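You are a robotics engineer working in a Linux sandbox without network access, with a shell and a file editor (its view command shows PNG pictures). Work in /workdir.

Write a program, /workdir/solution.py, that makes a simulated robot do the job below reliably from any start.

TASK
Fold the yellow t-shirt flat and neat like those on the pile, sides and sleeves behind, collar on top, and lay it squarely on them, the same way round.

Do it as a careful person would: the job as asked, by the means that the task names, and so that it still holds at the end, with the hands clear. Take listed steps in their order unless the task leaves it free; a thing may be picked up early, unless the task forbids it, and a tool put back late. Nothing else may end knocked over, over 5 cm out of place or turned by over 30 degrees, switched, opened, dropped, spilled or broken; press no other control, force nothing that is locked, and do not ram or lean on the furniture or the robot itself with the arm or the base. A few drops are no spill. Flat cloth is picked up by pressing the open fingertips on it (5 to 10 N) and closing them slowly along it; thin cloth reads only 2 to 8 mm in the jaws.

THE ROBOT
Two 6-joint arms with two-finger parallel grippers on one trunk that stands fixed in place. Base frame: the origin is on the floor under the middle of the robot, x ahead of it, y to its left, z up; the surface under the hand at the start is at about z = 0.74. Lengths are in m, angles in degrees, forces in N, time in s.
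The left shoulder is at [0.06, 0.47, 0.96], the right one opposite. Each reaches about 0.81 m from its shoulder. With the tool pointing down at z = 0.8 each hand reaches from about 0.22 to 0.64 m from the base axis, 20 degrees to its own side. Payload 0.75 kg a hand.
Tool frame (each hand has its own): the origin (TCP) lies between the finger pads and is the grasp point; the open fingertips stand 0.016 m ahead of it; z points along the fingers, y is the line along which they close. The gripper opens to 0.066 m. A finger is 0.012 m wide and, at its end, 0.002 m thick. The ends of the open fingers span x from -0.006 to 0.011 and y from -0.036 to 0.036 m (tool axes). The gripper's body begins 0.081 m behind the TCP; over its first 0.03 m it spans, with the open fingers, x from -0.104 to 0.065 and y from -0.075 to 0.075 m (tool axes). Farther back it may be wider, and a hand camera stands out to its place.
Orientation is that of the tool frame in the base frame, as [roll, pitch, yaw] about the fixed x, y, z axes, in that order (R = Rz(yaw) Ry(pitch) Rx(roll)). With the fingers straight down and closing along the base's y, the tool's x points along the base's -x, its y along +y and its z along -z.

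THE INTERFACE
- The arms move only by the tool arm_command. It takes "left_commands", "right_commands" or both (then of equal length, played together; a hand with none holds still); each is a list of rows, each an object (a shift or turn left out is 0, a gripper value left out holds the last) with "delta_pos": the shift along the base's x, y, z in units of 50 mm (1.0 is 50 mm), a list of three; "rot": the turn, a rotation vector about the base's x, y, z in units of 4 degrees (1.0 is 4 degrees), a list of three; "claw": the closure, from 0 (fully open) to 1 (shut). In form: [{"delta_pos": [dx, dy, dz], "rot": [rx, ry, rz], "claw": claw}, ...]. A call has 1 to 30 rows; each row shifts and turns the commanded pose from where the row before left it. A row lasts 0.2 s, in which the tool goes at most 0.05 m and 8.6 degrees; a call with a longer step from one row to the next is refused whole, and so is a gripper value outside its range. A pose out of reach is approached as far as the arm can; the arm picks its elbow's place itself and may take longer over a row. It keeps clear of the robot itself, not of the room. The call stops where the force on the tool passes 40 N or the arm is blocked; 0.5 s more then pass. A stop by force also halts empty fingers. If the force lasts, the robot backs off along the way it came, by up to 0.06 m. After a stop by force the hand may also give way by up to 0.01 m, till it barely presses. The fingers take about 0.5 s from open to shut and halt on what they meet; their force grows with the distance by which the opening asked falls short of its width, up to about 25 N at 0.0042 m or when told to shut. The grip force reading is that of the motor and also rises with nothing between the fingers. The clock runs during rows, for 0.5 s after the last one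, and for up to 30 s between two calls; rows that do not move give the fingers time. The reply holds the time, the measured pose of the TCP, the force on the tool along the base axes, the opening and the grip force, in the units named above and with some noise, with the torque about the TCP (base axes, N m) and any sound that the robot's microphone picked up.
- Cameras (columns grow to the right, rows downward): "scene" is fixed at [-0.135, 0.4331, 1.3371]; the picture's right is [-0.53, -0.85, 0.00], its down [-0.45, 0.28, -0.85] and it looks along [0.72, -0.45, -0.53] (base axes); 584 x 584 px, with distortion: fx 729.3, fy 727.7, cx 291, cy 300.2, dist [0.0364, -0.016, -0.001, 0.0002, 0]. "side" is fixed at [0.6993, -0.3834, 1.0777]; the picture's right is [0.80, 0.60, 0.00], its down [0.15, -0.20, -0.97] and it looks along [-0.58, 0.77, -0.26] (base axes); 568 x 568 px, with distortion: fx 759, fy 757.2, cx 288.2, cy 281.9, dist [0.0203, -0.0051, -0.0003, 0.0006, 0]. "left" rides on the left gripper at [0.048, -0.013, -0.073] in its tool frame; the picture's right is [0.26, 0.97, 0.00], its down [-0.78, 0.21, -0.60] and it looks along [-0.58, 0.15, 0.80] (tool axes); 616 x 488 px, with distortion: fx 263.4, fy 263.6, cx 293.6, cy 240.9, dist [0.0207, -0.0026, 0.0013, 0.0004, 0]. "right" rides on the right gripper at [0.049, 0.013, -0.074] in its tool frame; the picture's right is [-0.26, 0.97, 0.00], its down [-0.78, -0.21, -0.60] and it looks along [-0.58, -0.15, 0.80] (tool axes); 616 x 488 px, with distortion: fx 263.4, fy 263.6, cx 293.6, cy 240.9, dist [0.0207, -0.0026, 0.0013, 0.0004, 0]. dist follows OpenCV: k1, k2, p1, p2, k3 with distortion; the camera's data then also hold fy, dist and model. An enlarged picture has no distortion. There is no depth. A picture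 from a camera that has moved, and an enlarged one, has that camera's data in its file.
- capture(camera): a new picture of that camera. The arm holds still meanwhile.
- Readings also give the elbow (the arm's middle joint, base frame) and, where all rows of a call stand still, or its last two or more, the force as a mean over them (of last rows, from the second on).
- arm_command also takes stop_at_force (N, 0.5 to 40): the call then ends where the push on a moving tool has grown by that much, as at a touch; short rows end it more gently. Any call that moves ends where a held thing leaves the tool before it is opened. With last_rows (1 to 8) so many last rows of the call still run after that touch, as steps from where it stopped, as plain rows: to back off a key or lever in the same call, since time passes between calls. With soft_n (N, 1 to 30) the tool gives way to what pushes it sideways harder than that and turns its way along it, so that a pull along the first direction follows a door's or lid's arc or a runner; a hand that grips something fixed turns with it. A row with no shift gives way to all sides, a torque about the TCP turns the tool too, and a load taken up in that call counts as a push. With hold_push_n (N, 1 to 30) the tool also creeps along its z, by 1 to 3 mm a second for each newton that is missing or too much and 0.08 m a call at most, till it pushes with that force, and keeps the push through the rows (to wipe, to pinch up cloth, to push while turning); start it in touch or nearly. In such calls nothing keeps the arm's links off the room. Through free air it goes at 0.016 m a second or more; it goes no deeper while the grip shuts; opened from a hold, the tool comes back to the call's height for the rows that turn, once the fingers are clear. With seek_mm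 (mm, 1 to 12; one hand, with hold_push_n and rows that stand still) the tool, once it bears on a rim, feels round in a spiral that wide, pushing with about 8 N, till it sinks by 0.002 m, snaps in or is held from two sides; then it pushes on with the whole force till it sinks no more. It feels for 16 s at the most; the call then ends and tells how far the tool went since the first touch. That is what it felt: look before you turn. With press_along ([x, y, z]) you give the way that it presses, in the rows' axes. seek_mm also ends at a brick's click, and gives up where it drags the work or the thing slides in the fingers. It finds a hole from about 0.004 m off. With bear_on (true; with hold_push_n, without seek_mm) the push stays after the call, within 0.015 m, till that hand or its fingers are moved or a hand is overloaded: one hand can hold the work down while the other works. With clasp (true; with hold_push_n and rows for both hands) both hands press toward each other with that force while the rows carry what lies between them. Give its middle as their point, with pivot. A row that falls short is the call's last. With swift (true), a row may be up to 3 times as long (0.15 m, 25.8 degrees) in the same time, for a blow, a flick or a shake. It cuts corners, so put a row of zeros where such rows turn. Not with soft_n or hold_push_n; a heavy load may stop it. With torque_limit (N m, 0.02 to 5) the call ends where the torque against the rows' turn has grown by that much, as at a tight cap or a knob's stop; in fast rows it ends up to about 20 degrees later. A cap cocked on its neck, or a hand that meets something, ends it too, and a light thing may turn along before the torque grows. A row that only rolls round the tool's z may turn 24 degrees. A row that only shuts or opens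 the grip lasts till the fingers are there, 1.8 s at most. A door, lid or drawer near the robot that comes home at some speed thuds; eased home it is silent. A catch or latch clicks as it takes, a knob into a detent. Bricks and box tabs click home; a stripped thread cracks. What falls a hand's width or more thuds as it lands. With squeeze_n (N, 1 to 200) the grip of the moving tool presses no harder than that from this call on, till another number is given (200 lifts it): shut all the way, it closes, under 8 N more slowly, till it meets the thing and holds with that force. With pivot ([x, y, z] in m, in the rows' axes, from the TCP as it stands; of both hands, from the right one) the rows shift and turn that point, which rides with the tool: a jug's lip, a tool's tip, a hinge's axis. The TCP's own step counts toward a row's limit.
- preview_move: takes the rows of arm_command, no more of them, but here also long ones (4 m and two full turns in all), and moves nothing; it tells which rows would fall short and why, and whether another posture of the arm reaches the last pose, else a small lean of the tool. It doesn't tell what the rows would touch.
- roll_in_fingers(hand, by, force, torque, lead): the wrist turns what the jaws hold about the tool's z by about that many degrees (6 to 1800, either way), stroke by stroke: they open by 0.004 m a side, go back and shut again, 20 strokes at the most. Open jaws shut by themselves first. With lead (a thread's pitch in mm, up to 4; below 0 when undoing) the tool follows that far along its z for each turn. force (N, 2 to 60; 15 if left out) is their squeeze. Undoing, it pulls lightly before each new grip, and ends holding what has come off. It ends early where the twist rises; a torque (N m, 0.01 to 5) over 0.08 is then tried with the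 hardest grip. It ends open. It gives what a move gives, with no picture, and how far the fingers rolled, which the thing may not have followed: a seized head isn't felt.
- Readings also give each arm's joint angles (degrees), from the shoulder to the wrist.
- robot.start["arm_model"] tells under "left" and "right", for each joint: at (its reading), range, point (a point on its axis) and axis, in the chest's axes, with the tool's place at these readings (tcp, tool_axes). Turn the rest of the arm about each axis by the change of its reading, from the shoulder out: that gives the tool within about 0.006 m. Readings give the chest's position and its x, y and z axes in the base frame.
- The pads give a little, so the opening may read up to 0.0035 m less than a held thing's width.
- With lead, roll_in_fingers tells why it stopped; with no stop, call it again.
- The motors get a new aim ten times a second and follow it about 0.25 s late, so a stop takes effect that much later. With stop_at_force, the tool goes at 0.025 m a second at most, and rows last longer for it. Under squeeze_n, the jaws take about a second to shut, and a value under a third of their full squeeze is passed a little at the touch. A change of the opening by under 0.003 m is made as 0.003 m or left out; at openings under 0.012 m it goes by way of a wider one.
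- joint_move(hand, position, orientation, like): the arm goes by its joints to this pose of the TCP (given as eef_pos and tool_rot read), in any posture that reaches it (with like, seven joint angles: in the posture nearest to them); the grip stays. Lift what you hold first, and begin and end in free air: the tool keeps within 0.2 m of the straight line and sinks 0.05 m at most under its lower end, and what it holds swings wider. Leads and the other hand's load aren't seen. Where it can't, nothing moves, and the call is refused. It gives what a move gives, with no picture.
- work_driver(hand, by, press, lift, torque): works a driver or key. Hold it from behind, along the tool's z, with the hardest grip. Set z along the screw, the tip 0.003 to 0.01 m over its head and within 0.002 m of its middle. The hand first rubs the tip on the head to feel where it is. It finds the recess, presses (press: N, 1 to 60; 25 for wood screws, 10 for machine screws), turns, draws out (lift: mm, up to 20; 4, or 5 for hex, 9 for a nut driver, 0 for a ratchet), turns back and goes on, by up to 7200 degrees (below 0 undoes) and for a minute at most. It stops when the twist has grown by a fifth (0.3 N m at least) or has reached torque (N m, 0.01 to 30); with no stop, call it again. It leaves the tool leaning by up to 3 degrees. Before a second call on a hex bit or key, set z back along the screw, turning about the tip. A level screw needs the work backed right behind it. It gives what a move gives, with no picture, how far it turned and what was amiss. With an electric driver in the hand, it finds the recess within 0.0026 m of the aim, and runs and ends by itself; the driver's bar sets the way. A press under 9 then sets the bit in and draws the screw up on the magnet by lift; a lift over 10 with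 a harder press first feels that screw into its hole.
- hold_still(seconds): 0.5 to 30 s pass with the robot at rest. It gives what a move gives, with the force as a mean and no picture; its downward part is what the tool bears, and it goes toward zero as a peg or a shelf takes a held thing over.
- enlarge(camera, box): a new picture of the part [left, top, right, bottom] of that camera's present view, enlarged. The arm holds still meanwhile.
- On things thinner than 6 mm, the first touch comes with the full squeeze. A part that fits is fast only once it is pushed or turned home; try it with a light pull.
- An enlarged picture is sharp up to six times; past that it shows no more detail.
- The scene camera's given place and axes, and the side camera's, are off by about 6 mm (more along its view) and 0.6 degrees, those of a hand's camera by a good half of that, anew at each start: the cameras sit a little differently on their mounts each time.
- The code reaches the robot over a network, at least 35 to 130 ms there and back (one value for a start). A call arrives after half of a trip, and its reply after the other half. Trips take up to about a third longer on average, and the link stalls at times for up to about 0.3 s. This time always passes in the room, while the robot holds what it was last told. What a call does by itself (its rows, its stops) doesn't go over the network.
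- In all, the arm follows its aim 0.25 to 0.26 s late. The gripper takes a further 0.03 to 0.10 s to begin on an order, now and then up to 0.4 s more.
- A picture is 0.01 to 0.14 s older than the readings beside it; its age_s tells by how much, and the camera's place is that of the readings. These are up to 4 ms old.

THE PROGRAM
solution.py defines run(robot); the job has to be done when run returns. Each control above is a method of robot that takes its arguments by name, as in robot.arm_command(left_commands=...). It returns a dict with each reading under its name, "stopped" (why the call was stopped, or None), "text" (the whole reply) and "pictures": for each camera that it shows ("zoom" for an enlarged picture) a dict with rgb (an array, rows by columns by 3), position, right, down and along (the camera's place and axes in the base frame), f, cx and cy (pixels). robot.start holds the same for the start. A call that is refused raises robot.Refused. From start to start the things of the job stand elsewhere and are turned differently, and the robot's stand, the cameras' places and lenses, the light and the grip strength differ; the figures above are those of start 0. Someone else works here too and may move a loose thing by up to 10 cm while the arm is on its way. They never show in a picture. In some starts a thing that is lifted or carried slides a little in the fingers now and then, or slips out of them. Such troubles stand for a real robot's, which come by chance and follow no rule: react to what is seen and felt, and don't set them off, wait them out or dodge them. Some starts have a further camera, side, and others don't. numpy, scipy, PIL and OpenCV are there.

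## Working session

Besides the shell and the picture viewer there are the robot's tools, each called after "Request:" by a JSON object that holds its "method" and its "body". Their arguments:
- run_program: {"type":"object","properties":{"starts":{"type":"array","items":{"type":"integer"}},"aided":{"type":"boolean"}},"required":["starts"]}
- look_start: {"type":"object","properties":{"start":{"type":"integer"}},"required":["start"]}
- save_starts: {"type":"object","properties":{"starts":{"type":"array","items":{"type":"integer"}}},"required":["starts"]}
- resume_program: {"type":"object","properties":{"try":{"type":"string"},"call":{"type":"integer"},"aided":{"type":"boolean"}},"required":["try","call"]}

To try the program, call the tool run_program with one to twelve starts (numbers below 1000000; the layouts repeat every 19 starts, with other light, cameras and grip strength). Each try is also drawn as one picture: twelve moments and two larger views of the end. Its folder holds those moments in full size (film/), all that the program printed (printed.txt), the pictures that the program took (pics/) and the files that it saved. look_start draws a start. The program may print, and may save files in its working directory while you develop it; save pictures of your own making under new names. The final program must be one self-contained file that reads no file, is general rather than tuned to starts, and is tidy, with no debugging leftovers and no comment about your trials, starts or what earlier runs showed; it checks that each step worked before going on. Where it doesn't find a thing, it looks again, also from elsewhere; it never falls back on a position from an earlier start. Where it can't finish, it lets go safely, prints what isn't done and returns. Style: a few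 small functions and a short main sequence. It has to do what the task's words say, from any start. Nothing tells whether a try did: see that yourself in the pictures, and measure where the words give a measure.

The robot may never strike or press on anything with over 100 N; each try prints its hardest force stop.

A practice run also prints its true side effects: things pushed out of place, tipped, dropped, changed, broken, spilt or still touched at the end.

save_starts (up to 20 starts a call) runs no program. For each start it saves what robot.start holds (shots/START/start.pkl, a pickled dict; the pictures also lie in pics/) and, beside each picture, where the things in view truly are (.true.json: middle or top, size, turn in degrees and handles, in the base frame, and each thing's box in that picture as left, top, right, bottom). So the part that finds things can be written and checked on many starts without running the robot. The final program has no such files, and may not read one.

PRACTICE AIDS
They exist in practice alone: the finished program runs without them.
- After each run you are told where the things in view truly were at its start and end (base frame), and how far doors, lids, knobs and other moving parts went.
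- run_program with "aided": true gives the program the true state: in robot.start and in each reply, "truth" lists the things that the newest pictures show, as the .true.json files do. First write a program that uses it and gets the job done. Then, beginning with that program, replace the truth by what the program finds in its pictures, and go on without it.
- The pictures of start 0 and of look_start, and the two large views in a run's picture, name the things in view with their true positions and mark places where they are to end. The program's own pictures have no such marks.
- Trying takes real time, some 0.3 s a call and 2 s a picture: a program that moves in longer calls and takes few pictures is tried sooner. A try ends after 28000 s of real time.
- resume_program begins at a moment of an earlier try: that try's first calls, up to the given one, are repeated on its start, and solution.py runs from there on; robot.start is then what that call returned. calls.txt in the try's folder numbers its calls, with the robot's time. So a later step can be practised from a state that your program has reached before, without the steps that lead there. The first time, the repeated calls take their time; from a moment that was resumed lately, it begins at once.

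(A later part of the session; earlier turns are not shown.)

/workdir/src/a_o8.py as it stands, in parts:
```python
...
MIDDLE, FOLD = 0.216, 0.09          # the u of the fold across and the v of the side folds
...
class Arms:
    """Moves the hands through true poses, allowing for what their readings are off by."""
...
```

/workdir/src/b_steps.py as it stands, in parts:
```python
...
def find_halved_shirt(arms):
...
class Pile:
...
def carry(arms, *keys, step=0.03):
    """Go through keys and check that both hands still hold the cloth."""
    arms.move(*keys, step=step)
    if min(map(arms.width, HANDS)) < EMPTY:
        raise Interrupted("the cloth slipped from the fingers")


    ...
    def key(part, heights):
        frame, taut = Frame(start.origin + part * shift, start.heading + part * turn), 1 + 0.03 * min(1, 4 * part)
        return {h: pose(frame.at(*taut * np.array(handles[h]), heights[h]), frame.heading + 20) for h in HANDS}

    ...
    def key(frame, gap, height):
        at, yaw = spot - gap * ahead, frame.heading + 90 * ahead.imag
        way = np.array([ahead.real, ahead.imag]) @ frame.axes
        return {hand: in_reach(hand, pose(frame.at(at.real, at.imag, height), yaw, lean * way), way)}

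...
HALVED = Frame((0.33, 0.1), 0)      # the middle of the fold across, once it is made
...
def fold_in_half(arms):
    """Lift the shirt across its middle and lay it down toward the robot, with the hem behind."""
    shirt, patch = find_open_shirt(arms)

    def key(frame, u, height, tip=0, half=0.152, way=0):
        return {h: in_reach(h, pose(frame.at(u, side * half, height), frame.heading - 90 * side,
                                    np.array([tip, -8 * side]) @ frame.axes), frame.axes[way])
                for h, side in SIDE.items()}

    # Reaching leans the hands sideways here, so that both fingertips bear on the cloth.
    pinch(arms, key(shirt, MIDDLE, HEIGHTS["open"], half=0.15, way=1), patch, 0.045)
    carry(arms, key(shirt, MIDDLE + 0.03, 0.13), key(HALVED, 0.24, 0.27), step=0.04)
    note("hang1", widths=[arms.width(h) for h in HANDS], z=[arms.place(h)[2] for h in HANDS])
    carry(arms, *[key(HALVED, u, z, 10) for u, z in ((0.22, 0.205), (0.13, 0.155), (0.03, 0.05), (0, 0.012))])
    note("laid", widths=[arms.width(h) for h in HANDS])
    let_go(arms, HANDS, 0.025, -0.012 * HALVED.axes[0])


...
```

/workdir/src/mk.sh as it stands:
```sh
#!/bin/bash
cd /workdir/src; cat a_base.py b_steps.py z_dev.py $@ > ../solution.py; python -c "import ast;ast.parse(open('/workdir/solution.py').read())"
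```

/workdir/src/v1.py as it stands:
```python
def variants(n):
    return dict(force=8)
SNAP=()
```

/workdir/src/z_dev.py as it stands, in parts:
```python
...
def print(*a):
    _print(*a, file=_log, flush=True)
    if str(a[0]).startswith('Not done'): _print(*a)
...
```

```bash
cd /workdir; for r in runs/065_*; do echo "== $r"; grep -E "pinch|at:|lift|lay|NOTE" $r/log.txt | sed 's/\.0\([],]\)/\1/g' | cut -c1-200; done
```

```text
== runs/065_start10
#22 t22 pinch: widths=[0.0056,0.0045] miss=[[0.0042,-0.001,0.0005],[0.0042,0.0036,-0.0013]]
#22 t22 at: gap=0.2954 aimgap=0.2911 f=[[-2,1,11],[-2,-4,11]] miss=[[0,2,0],[1,-2,0]] lean=[-1,8] elbow=61.3
#23 t23 lift: gap=0.3054 aimgap=0.2953 f=[[1,-1,-3],[-0,-0,-4]] miss=[[-10,3,-14],[-11,-7,-29]] lean=[-1,8] elbow=59.3
#24 t24 lift: gap=0.3063 aimgap=0.2997 f=[[-0,-0,-4],[0,1,-3]] miss=[[-9,1,-16],[-10,-5,-29]] lean=[-1,8] elbow=54.9
#25 t25 lift: gap=0.3075 aimgap=0.304 f=[[0,-1,-3],[-0,1,-3]] miss=[[-7,1,-16],[-9,-2,-29]] lean=[-1,8] elbow=47.9
#26 t26 lift: gap=0.3088 aimgap=0.3038 f=[[-5,1,-1],[1,2,-2]] miss=[[-6,-1,-7],[-7,-5,-31]] lean=[13,8] elbow=46.7
#27 t27 lift: gap=0.306 aimgap=0.3038 f=[[-6,2,-3],[3,2,-3]] miss=[[-6,-1,-9],[-4,-2,-35]] lean=[27,8] elbow=47.1
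#28 t28 lift: gap=0.3033 aimgap=0.304 f=[[-9,4,-4],[4,6,-2]] miss=[[-3,-1,-10],[-4,0,-35]] lean=[40,8] elbow=46.7
#29 t30 lay: gap=0.3021 aimgap=0.304 f=[[8,-4,-1],[-0,0,1]] miss=[[-3,1,-20],[-2,3,-6]] lean=[27,8] elbow=49.7
#30 t31 lay: gap=0.306 aimgap=0.304 f=[[6,-3,-1],[7,9,-1]] miss=[[-4,1,-14],[-3,-1,-24]] lean=[10,8] elbow=64.1
#31 t33 lay: gap=0.3091 aimgap=0.304 f=[[1,-1,1],[4,6,-3]] miss=[[-1,1,-2],[-5,-4,-16]] lean=[10,8] elbow=90.1
#32 t34 lay: gap=0.306 aimgap=0.304 f=[[1,-1,4],[0,1,4]] miss=[[-0,1,-1],[-0,-1,-2]] lean=[10,8] elbow=96.0
== runs/065_start125
#21 t22 pinch: widths=[0.0062,0.0046] miss=[[0.0054,-0.0013,0.0001],[0.0048,0.0056,0.0093]]
#21 t22 at: gap=0.2932 aimgap=0.296 f=[[-3,1,9],[-1,-1,10]] miss=[[-1,-1,0],[0,2,0]] lean=[2,21] elbow=49.7
#22 t24 lift: gap=0.3034 aimgap=0.2986 f=[[-1,-0,-4],[9,9,-3]] miss=[[-11,1,-19],[-7,-4,-30]] lean=[10,17] elbow=51.3
#23 t25 lift: gap=0.3053 aimgap=0.3013 f=[[0,-1,-4],[2,1,-4]] miss=[[-11,-1,-21],[-10,-5,-35]] lean=[18,12] elbow=51.0
#24 t26 lift: gap=0.3056 aimgap=0.304 f=[[-0,0,-3],[2,3,-2]] miss=[[-9,-2,-21],[-7,-4,-33]] lean=[26,7] elbow=46.3
#25 t27 lift: gap=0.3042 aimgap=0.3039 f=[[0,-0,-3],[7,9,-1]] miss=[[-7,-1,-23],[-3,-1,-32]] lean=[31,7] elbow=46.6
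#26 t28 lift: gap=0.3043 aimgap=0.3039 f=[[-6,2,-3],[9,10,-0]] miss=[[-4,-2,-10],[-1,-1,-33]] lean=[35,8] elbow=47.2
#27 t29 lift: gap=0.3022 aimgap=0.304 f=[[-8,4,-3],[2,1,-3]] miss=[[-2,-1,-11],[-2,2,-37]] lean=[40,8] elbow=44.8
#28 t31 lay: gap=0.3008 aimgap=0.304 f=[[8,-3,1],[-1,-1,0]] miss=[[-2,0,-20],[-2,4,-9]] lean=[27,8] elbow=44.7
#29 t32 lay: gap=0.3033 aimgap=0.304 f=[[6,-3,-2],[8,7,-2]] miss=[[-3,-2,-13],[-3,-1,-26]] lean=[10,8] elbow=61.7
#30 t34 lay: gap=0.3081 aimgap=0.304 f=[[1,-2,1],[4,7,-3]] miss=[[-1,0,-1],[-4,-3,-18]] lean=[10,8] elbow=91.0
#31 t35 lay: gap=0.3048 aimgap=0.304 f=[[0,-2,1],[1,-1,5]] miss=[[-2,1,0],[1,-0,-3]] lean=[10,8] elbow=95.3
== runs/065_start144
#21 t22 pinch: widths=[0.0059,0.0043] miss=[[0.0037,-0.0009,-0.0007],[0.0038,0.0054,0.006]]
#21 t22 at: gap=0.2938 aimgap=0.2965 f=[[-0,0,9],[-3,-4,10]] miss=[[-1,-1,0],[3,2,0]] lean=[2,21] elbow=50.1
#22 t23 lift: gap=0.3029 aimgap=0.2989 f=[[-0,-1,-4],[6,7,-3]] miss=[[-10,0,-17],[-6,-4,-31]] lean=[10,16] elbow=51.8
#23 t24 lift: gap=0.3046 aimgap=0.3015 f=[[0,-1,-4],[2,0,-3]] miss=[[-9,-1,-19],[-8,-4,-36]] lean=[18,11] elbow=50.3
#24 t25 lift: gap=0.3055 aimgap=0.304 f=[[0,-0,-3],[1,2,-3]] miss=[[-8,-1,-20],[-6,-2,-37]] lean=[26,7] elbow=46.6
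#25 t26 lift: gap=0.306 aimgap=0.3039 f=[[-0,-0,-2],[2,3,-2]] miss=[[-5,1,-22],[-4,-1,-37]] lean=[31,7] elbow=46.7
#26 t27 lift: gap=0.3047 aimgap=0.3039 f=[[-8,3,-1],[3,3,-3]] miss=[[-3,-0,-10],[-1,0,-37]] lean=[36,8] elbow=46.3
#27 t28 lift: gap=0.3028 aimgap=0.304 f=[[-9,3,-4],[1,2,-4]] miss=[[-3,-1,-9],[0,2,-38]] lean=[40,8] elbow=43.6
#28 t30 lay: gap=0.3008 aimgap=0.304 f=[[9,-4,1],[-2,-0,0]] miss=[[-2,0,-20],[-2,4,-10]] lean=[27,8] elbow=45.0
#29 t31 lay: gap=0.3039 aimgap=0.304 f=[[6,-4,-1],[5,6,-2]] miss=[[-3,0,-14],[-3,1,-26]] lean=[10,8] elbow=61.6
#30 t33 lay: gap=0.306 aimgap=0.304 f=[[1,-1,1],[4,6,-2]] miss=[[-1,-0,-1],[-4,-2,-20]] lean=[10,8] elbow=90.4
#31 t34 lay: gap=0.3037 aimgap=0.304 f=[[2,-1,2],[2,2,2]] miss=[[-0,0,1],[1,1,-5]] lean=[10,8] elbow=95.3
== runs/065_start15
#22 t23 pinch: widths=[0.007,0.003] miss=[[0.0046,-0.0021,0.0015],[0.0054,0.001,-0.0034]]
#22 t23 at: gap=0.2974 aimgap=0.2981 f=[[-4,6,11],[-3,-1,10]] miss=[[0,-0,0],[1,1,0]] lean=[-3,7] elbow=73.4
#23 t24 lift: gap=0.3083 aimgap=0.3001 f=[[2,-2,-3],[0,0,-3]] miss=[[-8,6,-25],[-10,-3,-25]] lean=[-3,7] elbow=70.6
#24 t25 lift: gap=0.307 aimgap=0.3021 f=[[-0,-2,-3],[1,1,-3]] miss=[[-8,5,-26],[-8,-0,-26]] lean=[-3,7] elbow=64.6
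#25 t26 lift: gap=0.3057 aimgap=0.304 f=[[1,-2,-4],[2,2,-3]] miss=[[-5,3,-27],[-7,1,-27]] lean=[-3,7] elbow=57.6
#26 t28 lift: gap=0.3019 aimgap=0.2994 f=[[1,-1,-4],[3,1,-2]] miss=[[-4,2,-27],[-5,-0,-27]] lean=[11,8] elbow=58.6
#27 t29 lift: gap=0.3024 aimgap=0.2994 f=[[2,-0,-3],[3,3,-2]] miss=[[-3,4,-27],[-5,0,-32]] lean=[26,8] elbow=57.1
#28 t30 lift: gap=0.3061 aimgap=0.304 f=[[-9,2,-3],[-7,-5,-2]] miss=[[0,2,-9],[-4,0,-14]] lean=[40,8] elbow=50.7
#29 t31 lay: gap=0.3035 aimgap=0.304 f=[[8,-4,-1],[-6,-6,-2]] miss=[[-1,1,-22],[-4,1,-12]] lean=[27,8] elbow=50.4
#30 t33 lay: gap=0.3043 aimgap=0.304 f=[[4,-3,-2],[6,7,-2]] miss=[[-5,-2,-16],[0,-2,-23]] lean=[10,8] elbow=63.0
#31 t34 lay: gap=0.3051 aimgap=0.304 f=[[2,-0,2],[3,3,-1]] miss=[[-3,1,-4],[-2,0,-14]] lean=[10,8] elbow=90.4
#32 t35 lay: gap=0.3043 aimgap=0.304 f=[[0,-0,3],[1,0,2]] miss=[[-2,1,-2],[1,0,-2]] lean=[10,8] elbow=96.2
== runs/065_start16
#21 t22 pinch: widths=[0.0032,0.0056] miss=[[0.0059,-0.0013,0.002],[0.0029,-0.0001,-0.0001]]
#21 t22 at: gap=0.2991 aimgap=0.3019 f=[[-2,2,9],[-2,-2,10]] miss=[[1,-1,0],[1,2,0]] lean=[1,8] elbow=101.6
#22 t24 lift: gap=0.3082 aimgap=0.3026 f=[[-0,-0,-4],[0,1,-3]] miss=[[-10,5,-28],[-9,-1,-18]] lean=[1,8] elbow=99.4
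#23 t25 lift: gap=0.3062 aimgap=0.3033 f=[[-0,-1,-4],[0,0,-4]] miss=[[-9,3,-30],[-8,0,-20]] lean=[1,8] elbow=96.0
#24 t26 lift: gap=0.3054 aimgap=0.304 f=[[1,-1,-4],[-0,1,-3]] miss=[[-7,2,-30],[-8,1,-20]] lean=[1,8] elbow=91.5
#25 t27 lift: gap=0.3011 aimgap=0.3037 f=[[9,-6,-1],[-2,-2,-2]] miss=[[-2,-3,-24],[-6,0,-18]] lean=[14,8] elbow=82.8
#26 t28 lift: gap=0.2993 aimgap=0.3037 f=[[0,-1,-3],[-5,-4,-1]] miss=[[-4,-3,-26],[-6,2,-14]] lean=[27,8] elbow=70.1
#27 t29 lift: gap=0.2984 aimgap=0.304 f=[[0,0,-5],[-6,-8,-2]] miss=[[-0,-2,-27],[-1,4,-16]] lean=[40,8] elbow=48.8
#28 t31 lay: gap=0.3026 aimgap=0.304 f=[[9,-3,-1],[-7,-6,-1]] miss=[[0,1,-22],[-2,3,-11]] lean=[27,8] elbow=46.5
#29 t32 lay: gap=0.3037 aimgap=0.304 f=[[6,-3,-1],[6,7,-1]] miss=[[-3,1,-17],[-0,1,-25]] lean=[10,8] elbow=60.1
#30 t34 lay: gap=0.3056 aimgap=0.304 f=[[1,-1,1],[4,5,-2]] miss=[[0,1,-3],[-3,0,-18]] lean=[10,8] elbow=89.7
#31 t35 lay: gap=0.3014 aimgap=0.304 f=[[2,-1,4],[2,1,5]] miss=[[1,-1,0],[3,2,-3]] lean=[10,8] elbow=95.0
== runs/065_start30
#22 t23 pinch: widths=[0.0053,0.0034] miss=[[0.0051,-0.0008,0.0008],[0.0028,0.0056,0.0072]]
#22 t23 at: gap=0.2937 aimgap=0.2942 f=[[-4,1,10],[3,4,11]] miss=[[-0,-0,0],[1,-0,0]] lean=[2,21] elbow=50.8
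#23 t25 lift: gap=0.3045 aimgap=0.2974 f=[[1,-0,-4],[8,9,-3]] miss=[[-11,0,-18],[-8,-7,-29]] lean=[10,16] elbow=53.4
#24 t26 lift: gap=0.3068 aimgap=0.3008 f=[[-0,-1,-3],[1,2,-3]] miss=[[-9,0,-20],[-8,-6,-35]] lean=[18,11] elbow=52.1
#25 t27 lift: gap=0.3074 aimgap=0.304 f=[[1,-1,-4],[0,1,-3]] miss=[[-9,-1,-21],[-8,-4,-32]] lean=[26,7] elbow=48.5
#26 t28 lift: gap=0.3047 aimgap=0.3039 f=[[1,0,-4],[7,8,-1]] miss=[[-7,0,-24],[-3,-0,-31]] lean=[31,7] elbow=48.3
#27 t29 lift: gap=0.3055 aimgap=0.3039 f=[[-8,2,-3],[7,9,-1]] miss=[[-4,-1,-9],[-5,-1,-35]] lean=[35,8] elbow=49.0
#28 t30 lift: gap=0.3029 aimgap=0.304 f=[[-9,3,-4],[8,9,0]] miss=[[-3,-1,-9],[-3,1,-35]] lean=[40,8] elbow=45.6
#29 t31 lay: gap=0.3037 aimgap=0.304 f=[[10,-4,-0],[-0,0,1]] miss=[[-3,-0,-18],[-3,0,-8]] lean=[27,8] elbow=47.4
#30 t33 lay: gap=0.3049 aimgap=0.304 f=[[5,-4,-1],[7,8,-2]] miss=[[-3,-1,-13],[-2,-1,-25]] lean=[10,8] elbow=62.3
#31 t34 lay: gap=0.3079 aimgap=0.304 f=[[1,-1,2],[4,6,-3]] miss=[[-0,-0,-2],[-6,-4,-19]] lean=[10,8] elbow=91.7
#32 t35 lay: gap=0.3047 aimgap=0.304 f=[[2,-1,3],[2,1,4]] miss=[[2,0,-0],[-1,-0,-2]] lean=[10,8] elbow=96.1
== runs/065_start49
#21 t22 pinch: widths=[0.0042,0.0033] miss=[[0.0034,-0.0006,0.0011],[0.0049,0.0045,0.0086]]
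#21 t22 at: gap=0.295 aimgap=0.2968 f=[[-4,1,10],[-1,-2,10]] miss=[[-1,-1,0],[4,1,0]] lean=[2,22] elbow=51.1
#22 t23 lift: gap=0.3011 aimgap=0.2991 f=[[0,0,-2],[7,8,-3]] miss=[[-11,0,-20],[-5,-2,-30]] lean=[10,17] elbow=52.2
#23 t24 lift: gap=0.3033 aimgap=0.3016 f=[[0,-1,-3],[1,1,-3]] miss=[[-10,-2,-21],[-7,-4,-36]] lean=[19,12] elbow=51.3
#24 t25 lift: gap=0.3052 aimgap=0.304 f=[[0,-1,-4],[0,2,-4]] miss=[[-8,-2,-20],[-6,-3,-34]] lean=[27,7] elbow=47.6
#25 t26 lift: gap=0.3033 aimgap=0.3039 f=[[1,0,-4],[8,10,-1]] miss=[[-5,-1,-21],[-2,-0,-30]] lean=[31,7] elbow=48.2
#26 t27 lift: gap=0.3042 aimgap=0.3039 f=[[-7,2,-1],[2,2,-3]] miss=[[-4,-1,-10],[-3,-0,-36]] lean=[36,8] elbow=48.3
#27 t28 lift: gap=0.3032 aimgap=0.304 f=[[-9,3,-4],[3,4,-2]] miss=[[-2,-2,-8],[-2,0,-36]] lean=[40,8] elbow=45.5
#28 t29 lay: gap=0.3004 aimgap=0.304 f=[[8,-5,-0],[-5,-3,-0]] miss=[[-2,-1,-20],[-2,3,-11]] lean=[27,8] elbow=45.9
#29 t31 lay: gap=0.3027 aimgap=0.304 f=[[5,-2,-1],[8,8,-2]] miss=[[-3,-1,-13],[-3,1,-26]] lean=[10,8] elbow=62.4
#30 t32 lay: gap=0.3057 aimgap=0.304 f=[[1,-0,2],[4,6,-3]] miss=[[0,-1,-2],[-3,-2,-20]] lean=[10,8] elbow=90.8
#31 t33 lay: gap=0.3039 aimgap=0.304 f=[[2,0,2],[2,1,3]] miss=[[-0,0,-1],[3,0,-2]] lean=[10,8] elbow=95.6
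== runs/065_start9
#22 t23 pinch: widths=[0.0046,0.0067] miss=[[0.0036,-0.0042,-0.0016],[0.0027,0.0003,-0.0004]]
#22 t23 at: gap=0.2955 aimgap=0.2951 f=[[-1,1,10],[-2,-3,10]] miss=[[-1,2,0],[2,2,0]] lean=[-0,8] elbow=91.2
#23 t24 lift: gap=0.3045 aimgap=0.2981 f=[[0,-1,-3],[1,2,-4]] miss=[[-12,5,-20],[-9,-1,-21]] lean=[-0,8] elbow=88.8
#24 t25 lift: gap=0.306 aimgap=0.3011 f=[[1,-1,-4],[1,2,-5]] miss=[[-12,4,-20],[-9,-1,-21]] lean=[-0,8] elbow=85.5
#25 t26 lift: gap=0.3058 aimgap=0.304 f=[[0,-1,-3],[1,1,-4]] miss=[[-10,3,-22],[-7,1,-22]] lean=[-0,8] elbow=79.9
#26 t27 lift: gap=0.3068 aimgap=0.304 f=[[1,-1,-3],[0,2,-2]] miss=[[-8,4,-22],[-7,2,-23]] lean=[13,8] elbow=71.5
#27 t28 lift: gap=0.3044 aimgap=0.304 f=[[-4,0,-2],[-5,-4,-0]] miss=[[-5,3,-16],[-6,2,-11]] lean=[27,8] elbow=61.1
#28 t29 lift: gap=0.3017 aimgap=0.304 f=[[-8,3,-3],[-5,-7,-2]] miss=[[-3,1,-10],[-5,4,-13]] lean=[40,8] elbow=45.9
#29 t31 lay: gap=0.3006 aimgap=0.304 f=[[8,-4,0],[-4,-4,-1]] miss=[[-5,1,-19],[-4,4,-10]] lean=[27,8] elbow=43.9
#30 t32 lay: gap=0.3049 aimgap=0.304 f=[[5,-5,-2],[6,8,-2]] miss=[[-4,2,-14],[-3,1,-25]] lean=[10,8] elbow=58.9
#31 t34 lay: gap=0.3067 aimgap=0.304 f=[[1,-2,0],[2,5,-2]] miss=[[-3,0,-1],[-4,-2,-17]] lean=[10,8] elbow=87.9
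#32 t35 lay: gap=0.3036 aimgap=0.304 f=[[1,-1,2],[0,1,4]] miss=[[-2,0,-1],[1,1,-3]] lean=[10,8] elbow=93.7
```

```bash
cd /workdir; cat > solution.py <<'E'
def run(robot):
    print(robot.start['text'][:1800])
E
cat runs/064_start49/calls.txt | tail -4; cat runs/064_start144/calls.txt | tail -3; tail -3 runs/064_start49/log.txt | cut -c1-600
```

```text
18 14.6 s arm_command
19 15.6 s arm_command
20 17.7 s arm_command
21 19.9 s arm_command
20 16.5 s arm_command
21 22.1 s arm_command
22 23.9 s arm_command
<run_path>.Interrupted: stopped in row 8 (right hand): the force on the tool passed its limit at 40 N (the readings are from after the stop); the commanded pose is now the measured one

wall 242
```

Request:
{"method": "resume_program", "body": {"try": "064_start49", "call": 21}}

```text
start 49: the program ran to its end; ended at 20 s after 0 calls; force stops 1, the hardest at 40 N; side effects: vt shirt is still touched; picture: runs/066_start49/film.png
truly, at the start (base frame, m): yellow t-shirt middle [0.497, 0.162, 0.742], its own corners (two of the hem, then the upper outer ends) [[0.273, 0.337, 0.742], [0.259, 0.005, 0.742], [0.602, -0.095, 0.743], [0.622, 0.409, 0.743]], the middle of its top edge [0.7, 0.153, 0.742], 100% lying open; folded red t-shirt middle [0.43, -0.306, 0.771], turned -72.0 degrees; folded teal t-shirt middle [0.428, -0.3, 0.75], turned -75.0 degrees
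truly, at the end (base frame, m): yellow t-shirt middle [0.511, 0.157, 0.77], its own corners (two of the hem, then the upper outer ends) [[0.403, 0.358, 0.742], [0.319, 0.036, 0.745], [0.583, -0.094, 0.741], [0.524, 0.363, 0.741]], the middle of its top edge [0.659, 0.161, 0.742], 73% lying open; folded red t-shirt middle [0.43, -0.306, 0.771], turned -72.0 degrees; folded teal t-shirt middle [0.428, -0.3, 0.75], turned -75.0 degrees
t: 19.9
left_eef_pos: [0.5179, 0.2956, 0.8828]
left_tool_rot: [-177.1, 5.9, 84.3]
left_wrist_force: [1.7, -1.5, 0.3]
left_torque: [0.06, 0.03, 0.02]
left_grip_width: 0.0031
left_finger_force: 28.2
left_joint angles: [18.3, 32.6, 0.0, 76.8, 6.7, 72.3, -79.8]
left_elbow: [0.261, 0.404, 1.1811]
right_eef_pos: [0.4804, -0.0046, 0.8001]
right_tool_rot: [-160.0, 5.3, -92.0]
right_wrist_force: [0.6, 2.2, 0.4]
right_torque: [-0.09, -0.03, 0.0]
right_grip_width: 0.0033
right_finger_force: 27.7
right_joint angles: [52.0, 57.0, 0.0, 49.7, -15.4, 58.1, -28.6]
right_elbow: [0.2351, -0.2459, 1.0731]
left joints allow a turn about the tool's z of: [90.0, -250.0]
right joints allow a turn about the tool's z of: [200.0, -140.0]
chest position: [-0.0002, 0.0, 0.96]
chest axes: [[1.0, -0.0001, 0.0], [0.0001, 1.0, 0.0], [0.0, 0.0, 1.0]]
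stops so far: 1, the hardest at 40 N
stopped in row 8 (right hand): the force on the tool passed its limit at 40 N (the readings are from after the stop); the commanded pose is now the measured one
```

```bash
cd /workdir; python - <<'E'
p='src/b_steps.py'; s=open(p).read()
s=s.replace("""    carry(arms, key(shirt, MIDDLE + 0.03, 0.13), key(HALVED, 0.24, 0.27), step=0.04)
""","""    carry(arms, key(shirt, MIDDLE + 0.03, 0.13), step=0.02)
    carry(arms, key(HALVED, 0.24, 0.27), step=0.02)
""")
open(p,'w').write(s)
E
cat > src/p1.py <<'E'

def dev_run(robot):
    arms = Arms(robot)
    fold_in_half(arms)
    find_halved_shirt(arms)
E
bash src/mk.sh v1.py p1.py
```

```text
(no output)
```

Request:
{"method": "run_program", "body": {"starts": [11,30,49,68,87,106,125,144,163,182,201,581], "aided": true}}

```text
start 11: the program ran to its end; ended at 38 s after 35 calls; force stops 0; side effects: none; picture: runs/067_start11/film.png
truly, at the start (base frame, m): yellow t-shirt middle [0.497, 0.162, 0.742], its own corners (two of the hem, then the upper outer ends) [[0.273, 0.337, 0.742], [0.259, 0.005, 0.742], [0.602, -0.095, 0.743], [0.622, 0.409, 0.743]], the middle of its top edge [0.7, 0.153, 0.742], 100% lying open; folded red t-shirt middle [0.43, -0.306, 0.771], turned -72.0 degrees; folded teal t-shirt middle [0.428, -0.3, 0.75], turned -75.0 degrees
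truly, at the end (base frame, m): yellow t-shirt middle [0.415, 0.102, 0.747], its own corners (two of the hem, then the upper outer ends) [[0.504, 0.245, 0.742], [0.487, -0.054, 0.751], [0.429, -0.089, 0.741], [0.423, 0.267, 0.741]], the middle of its top edge [0.534, 0.101, 0.742], 55% lying open; folded red t-shirt middle [0.43, -0.306, 0.771], turned -72.0 degrees; folded teal t-shirt middle [0.428, -0.3, 0.75], turned -75.0 degrees

start 30: the program ran to its end; ended at 40 s after 36 calls; force stops 0; side effects: none; picture: runs/067_start30/film.png
truly, at the start (base frame, m): yellow t-shirt middle [0.497, 0.162, 0.742], its own corners (two of the hem, then the upper outer ends) [[0.273, 0.337, 0.742], [0.259, 0.005, 0.742], [0.602, -0.095, 0.743], [0.622, 0.409, 0.743]], the middle of its top edge [0.7, 0.153, 0.742], 100% lying open; folded red t-shirt middle [0.43, -0.306, 0.771], turned -72.0 degrees; folded teal t-shirt middle [0.428, -0.3, 0.75], turned -75.0 degrees
truly, at the end (base frame, m): yellow t-shirt middle [0.417, 0.105, 0.748], its own corners (two of the hem, then the upper outer ends) [[0.496, 0.255, 0.761], [0.478, -0.05, 0.752], [0.443, -0.076, 0.741], [0.422, 0.269, 0.741]], the middle of its top edge [0.536, 0.111, 0.742], 53% lying open; folded red t-shirt middle [0.43, -0.306, 0.771], turned -72.0 degrees; folded teal t-shirt middle [0.428, -0.3, 0.75], turned -75.0 degrees

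start 49: the program ran to its end; ended at 39 s after 35 calls; force stops 0; side effects: none; picture: runs/067_start49/film.png
truly, at the start (base frame, m): yellow t-shirt middle [0.497, 0.162, 0.742], its own corners (two of the hem, then the upper outer ends) [[0.273, 0.337, 0.742], [0.259, 0.005, 0.742], [0.602, -0.095, 0.743], [0.622, 0.409, 0.743]], the middle of its top edge [0.7, 0.153, 0.742], 100% lying open; folded red t-shirt middle [0.43, -0.306, 0.771], turned -72.0 degrees; folded teal t-shirt middle [0.428, -0.3, 0.75], turned -75.0 degrees
truly, at the end (base frame, m): yellow t-shirt middle [0.417, 0.101, 0.747], its own corners (two of the hem, then the upper outer ends) [[0.513, 0.265, 0.742], [0.503, -0.064, 0.746], [0.422, -0.088, 0.741], [0.43, 0.276, 0.741]], the middle of its top edge [0.536, 0.099, 0.742], 53% lying open; folded red t-shirt middle [0.43, -0.306, 0.771], turned -72.0 degrees; folded teal t-shirt middle [0.428, -0.3, 0.75], turned -75.0 degrees

start 68: the program ran to its end; ended at 38 s after 36 calls; force stops 0; side effects: none; picture: runs/067_start68/film.png
truly, at the start (base frame, m): yellow t-shirt middle [0.497, 0.162, 0.742], its own corners (two of the hem, then the upper outer ends) [[0.272, 0.337, 0.742], [0.259, 0.005, 0.742], [0.602, -0.095, 0.743], [0.622, 0.409, 0.743]], the middle of its top edge [0.7, 0.154, 0.742], 100% lying open; folded red t-shirt middle [0.43, -0.306, 0.771], turned -72.0 degrees; folded teal t-shirt middle [0.428, -0.3, 0.75], turned -75.0 degrees
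truly, at the end (base frame, m): yellow t-shirt middle [0.42, 0.1, 0.747], its own corners (two of the hem, then the upper outer ends) [[0.503, 0.253, 0.743], [0.5, -0.07, 0.741], [0.444, -0.117, 0.741], [0.414, 0.264, 0.741]], the middle of its top edge [0.541, 0.112, 0.742], 54% lying open; folded red t-shirt middle [0.43, -0.306, 0.771], turned -72.0 degrees; folded teal t-shirt middle [0.428, -0.3, 0.75], turned -75.0 degrees

start 87: the program ran to its end; ended at 39 s after 35 calls; force stops 0; side effects: none; picture: runs/067_start87/film.png
truly, at the start (base frame, m): yellow t-shirt middle [0.497, 0.162, 0.742], its own corners (two of the hem, then the upper outer ends) [[0.273, 0.337, 0.742], [0.259, 0.005, 0.742], [0.602, -0.095, 0.743], [0.622, 0.409, 0.743]], the middle of its top edge [0.7, 0.153, 0.742], 100% lying open; folded red t-shirt middle [0.43, -0.306, 0.771], turned -72.0 degrees; folded teal t-shirt middle [0.428, -0.3, 0.75], turned -75.0 degrees
truly, at the end (base frame, m): yellow t-shirt middle [0.42, 0.096, 0.747], its own corners (two of the hem, then the upper outer ends) [[0.511, 0.259, 0.742], [0.506, -0.07, 0.744], [0.426, -0.101, 0.741], [0.418, 0.27, 0.741]], the middle of its top edge [0.538, 0.096, 0.742], 54% lying open; folded red t-shirt middle [0.43, -0.306, 0.771], turned -72.0 degrees; folded teal t-shirt middle [0.428, -0.3, 0.75], turned -75.0 degrees

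start 106: the program ran to its end; ended at 38 s after 35 calls; force stops 0; side effects: none; picture: runs/067_start106/film.png
truly, at the start (base frame, m): yellow t-shirt middle [0.497, 0.162, 0.742], its own corners (two of the hem, then the upper outer ends) [[0.273, 0.337, 0.742], [0.259, 0.005, 0.742], [0.602, -0.095, 0.743], [0.622, 0.409, 0.743]], the middle of its top edge [0.7, 0.153, 0.742], 100% lying open; folded red t-shirt middle [0.43, -0.306, 0.771], turned -72.0 degrees; folded teal t-shirt middle [0.428, -0.3, 0.75], turned -75.0 degrees
truly, at the end (base frame, m): yellow t-shirt middle [0.418, 0.099, 0.747], its own corners (two of the hem, then the upper outer ends) [[0.502, 0.257, 0.742], [0.493, -0.067, 0.749], [0.439, -0.107, 0.741], [0.419, 0.27, 0.741]], the middle of its top edge [0.542, 0.107, 0.742], 55% lying open; folded red t-shirt middle [0.43, -0.306, 0.771], turned -72.0 degrees; folded teal t-shirt middle [0.428, -0.3, 0.75], turned -75.0 degrees

start 125: the program ran to its end; ended at 39 s after 35 calls; force stops 0; side effects: none; picture: runs/067_start125/film.png
truly, at the start (base frame, m): yellow t-shirt middle [0.497, 0.162, 0.742], its own corners (two of the hem, then the upper outer ends) [[0.273, 0.337, 0.742], [0.259, 0.005, 0.742], [0.602, -0.095, 0.743], [0.622, 0.409, 0.743]], the middle of its top edge [0.7, 0.153, 0.742], 100% lying open; folded red t-shirt middle [0.43, -0.306, 0.771], turned -72.0 degrees; folded teal t-shirt middle [0.428, -0.3, 0.75], turned -75.0 degrees
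truly, at the end (base frame, m): yellow t-shirt middle [0.417, 0.102, 0.747], its own corners (two of the hem, then the upper outer ends) [[0.51, 0.265, 0.742], [0.499, -0.063, 0.746], [0.426, -0.094, 0.741], [0.417, 0.272, 0.741]], the middle of its top edge [0.537, 0.102, 0.742], 53% lying open; folded red t-shirt middle [0.43, -0.306, 0.771], turned -72.0 degrees; folded teal t-shirt middle [0.428, -0.3, 0.75], turned -75.0 degrees

start 144: the program ran to its end; ended at 38 s after 34 calls; force stops 0; side effects: none; picture: runs/067_start144/film.png
truly, at the start (base frame, m): yellow t-shirt middle [0.497, 0.162, 0.742], its own corners (two of the hem, then the upper outer ends) [[0.273, 0.337, 0.742], [0.259, 0.005, 0.742], [0.602, -0.095, 0.743], [0.622, 0.409, 0.743]], the middle of its top edge [0.7, 0.153, 0.742], 100% lying open; folded red t-shirt middle [0.43, -0.306, 0.771], turned -72.0 degrees; folded teal t-shirt middle [0.428, -0.3, 0.75], turned -75.0 degrees
truly, at the end (base frame, m): yellow t-shirt middle [0.416, 0.104, 0.747], its own corners (two of the hem, then the upper outer ends) [[0.507, 0.269, 0.742], [0.494, -0.057, 0.742], [0.423, -0.091, 0.741], [0.428, 0.273, 0.741]], the middle of its top edge [0.537, 0.104, 0.742], 54% lying open; folded red t-shirt middle [0.43, -0.306, 0.771], turned -72.0 degrees; folded teal t-shirt middle [0.428, -0.3, 0.75], turned -75.0 degrees

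start 163: the program ran to its end; ended at 35 s after 35 calls; force stops 0; side effects: none; picture: runs/067_start163/film.png
truly, at the start (base frame, m): yellow t-shirt middle [0.497, 0.162, 0.742], its own corners (two of the hem, then the upper outer ends) [[0.273, 0.337, 0.742], [0.259, 0.005, 0.742], [0.602, -0.095, 0.743], [0.622, 0.409, 0.743]], the middle of its top edge [0.7, 0.153, 0.742], 100% lying open; folded red t-shirt middle [0.43, -0.306, 0.771], turned -72.0 degrees; folded teal t-shirt middle [0.428, -0.3, 0.75], turned -75.0 degrees
truly, at the end (base frame, m): yellow t-shirt middle [0.418, 0.102, 0.747], its own corners (two of the hem, then the upper outer ends) [[0.512, 0.263, 0.742], [0.503, -0.062, 0.742], [0.424, -0.085, 0.741], [0.423, 0.281, 0.741]], the middle of its top edge [0.538, 0.099, 0.742], 53% lying open; folded red t-shirt middle [0.43, -0.306, 0.771], turned -72.0 degrees; folded teal t-shirt middle [0.428, -0.3, 0.75], turned -75.0 degrees

start 182: the program ran to its end; ended at 37 s after 35 calls; force stops 0; side effects: none; picture: runs/067_start182/film.png
truly, at the start (base frame, m): yellow t-shirt middle [0.497, 0.162, 0.742], its own corners (two of the hem, then the upper outer ends) [[0.272, 0.337, 0.742], [0.259, 0.005, 0.742], [0.602, -0.095, 0.743], [0.622, 0.409, 0.743]], the middle of its top edge [0.7, 0.154, 0.742], 100% lying open; folded red t-shirt middle [0.43, -0.306, 0.771], turned -72.0 degrees; folded teal t-shirt middle [0.428, -0.3, 0.75], turned -75.0 degrees
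truly, at the end (base frame, m): yellow t-shirt middle [0.414, 0.099, 0.747], its own corners (two of the hem, then the upper outer ends) [[0.508, 0.253, 0.742], [0.51, -0.07, 0.742], [0.418, -0.101, 0.741], [0.417, 0.262, 0.741]], the middle of its top edge [0.53, 0.102, 0.744], 53% lying open; folded red t-shirt middle [0.43, -0.306, 0.771], turned -72.0 degrees; folded teal t-shirt middle [0.428, -0.3, 0.75], turned -75.0 degrees

start 201: the program ran to its end; ended at 37 s after 35 calls; force stops 0; side effects: none; picture: runs/067_start201/film.png
truly, at the start (base frame, m): yellow t-shirt middle [0.497, 0.162, 0.742], its own corners (two of the hem, then the upper outer ends) [[0.273, 0.337, 0.742], [0.259, 0.005, 0.742], [0.602, -0.095, 0.743], [0.622, 0.409, 0.743]], the middle of its top edge [0.7, 0.153, 0.742], 100% lying open; folded red t-shirt middle [0.43, -0.306, 0.771], turned -72.0 degrees; folded teal t-shirt middle [0.428, -0.3, 0.75], turned -75.0 degrees
truly, at the end (base frame, m): yellow t-shirt middle [0.422, 0.1, 0.747], its own corners (two of the hem, then the upper outer ends) [[0.525, 0.258, 0.742], [0.496, -0.067, 0.749], [0.423, -0.098, 0.741], [0.425, 0.268, 0.741]], the middle of its top edge [0.538, 0.1, 0.742], 54% lying open; folded red t-shirt middle [0.43, -0.306, 0.771], turned -72.0 degrees; folded teal t-shirt middle [0.428, -0.3, 0.75], turned -75.0 degrees

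start 581: the program ran to its end; ended at 40 s after 35 calls; force stops 0; side effects: none; picture: runs/067_start581/film.png
truly, at the start (base frame, m): yellow t-shirt middle [0.497, 0.162, 0.742], its own corners (two of the hem, then the upper outer ends) [[0.273, 0.337, 0.742], [0.259, 0.005, 0.742], [0.602, -0.095, 0.743], [0.622, 0.409, 0.743]], the middle of its top edge [0.7, 0.153, 0.742], 100% lying open; folded red t-shirt middle [0.43, -0.306, 0.771], turned -72.0 degrees; folded teal t-shirt middle [0.428, -0.3, 0.75], turned -75.0 degrees
truly, at the end (base frame, m): yellow t-shirt middle [0.417, 0.102, 0.747], its own corners (two of the hem, then the upper outer ends) [[0.519, 0.26, 0.742], [0.508, -0.067, 0.742], [0.428, -0.101, 0.741], [0.414, 0.279, 0.741]], the middle of its top edge [0.534, 0.105, 0.742], 54% lying open; folded red t-shirt middle [0.43, -0.306, 0.771], turned -72.0 degrees; folded teal t-shirt middle [0.428, -0.3, 0.75], turned -75.0 degrees
```

```bash
cd /workdir; ls; ls src dev; cat src/final.sh src/mk.sh; wc -l src/a_base.py src/b_steps.py; diff src/a_o8.py src/a_base.py; diff src/b_o8.py src/b_steps.py
```

```text
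dev
pics
runs
shots
solution.py
src
start0
dev:
all.pkl
allfake.sh
cal0.py
cal1.pkl
cal1.py
cal2.py
cal3.pkl
cal3.py
cls.py
cls2.py
cov.py
crop.py
e1.py
e10.py
e11.py
e12.py
e2.py
e3.py
e3b.py
e4.py
e5.py
e6.py
e7.py
e8.py
e9.py
edges.py
expo.py
fake.py
fake2.py
first.py
fitt.py
half.py
hem.py
hm.py
ik.py
lab169.py
lay.py
layreach.py
lib0.py
maps.py
mkres.py
mkstarts.py
mont.py
orth.py
perr.py
pinch.py
plan.py
pushes.py
pushfit.py
res.sh
ride.py
s169.pkl
same.py
seg0.py
seq.py
shear.py
show.py
simplan.py
stick.py
t1.py
top.py
vis.py
votes.py

src:
a_base.py
a_o1.py
a_o4.py
a_o5.py
a_o6.py
a_o7.py
a_o8.py
a_s1.py
b_o1.py
b_o2.py
b_o3.py
b_o4.py
b_o5.py
b_o6.py
b_o7.py
b_o8.py
b_old.py
b_s1.py
b_steps.py
d1.py
d2.py
e1.py
final.sh
final_060.py
inj.py
mk.sh
p1.py
res.py
v1.py
v2.py
x1.py
x2.py
x3.py
y1.py
z_dev.py
#!/bin/bash
cd /workdir/src; cat a_base.py b_steps.py | grep -vE '^\s*note\(' > ../solution.py; python -m py_compile ../solution.py; rm -rf ../__pycache__
#!/bin/bash
cd /workdir/src; cat a_base.py b_steps.py z_dev.py $@ > ../solution.py; python -c "import ast;ast.parse(open('/workdir/solution.py').read())"
  395 src/a_base.py
  415 src/b_steps.py
  810 total
288c288
<     def key(frame, u, height, tip=0, half=0.152):
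---
>     def key(frame, u, height, tip=0, half=0.152, way=0):
290c290
<                                     np.array([tip, -8 * side]) @ frame.axes), frame.axes[0])
---
>                                     np.array([tip, -8 * side]) @ frame.axes), frame.axes[way])
293,294c293,296
<     pinch(arms, key(shirt, MIDDLE, HEIGHTS["open"], half=0.15), patch, 0.045)
<     carry(arms, key(shirt, MIDDLE + 0.03, 0.13), key(HALVED, 0.24, 0.27), step=0.04)
---
>     # Reaching leans the hands sideways here, so that both fingertips bear on the cloth.
>     pinch(arms, key(shirt, MIDDLE, HEIGHTS["open"], half=0.15, way=1), patch, 0.045)
>     carry(arms, key(shirt, MIDDLE + 0.03, 0.13), step=0.02)
>     carry(arms, key(HALVED, 0.24, 0.27), step=0.02)
```

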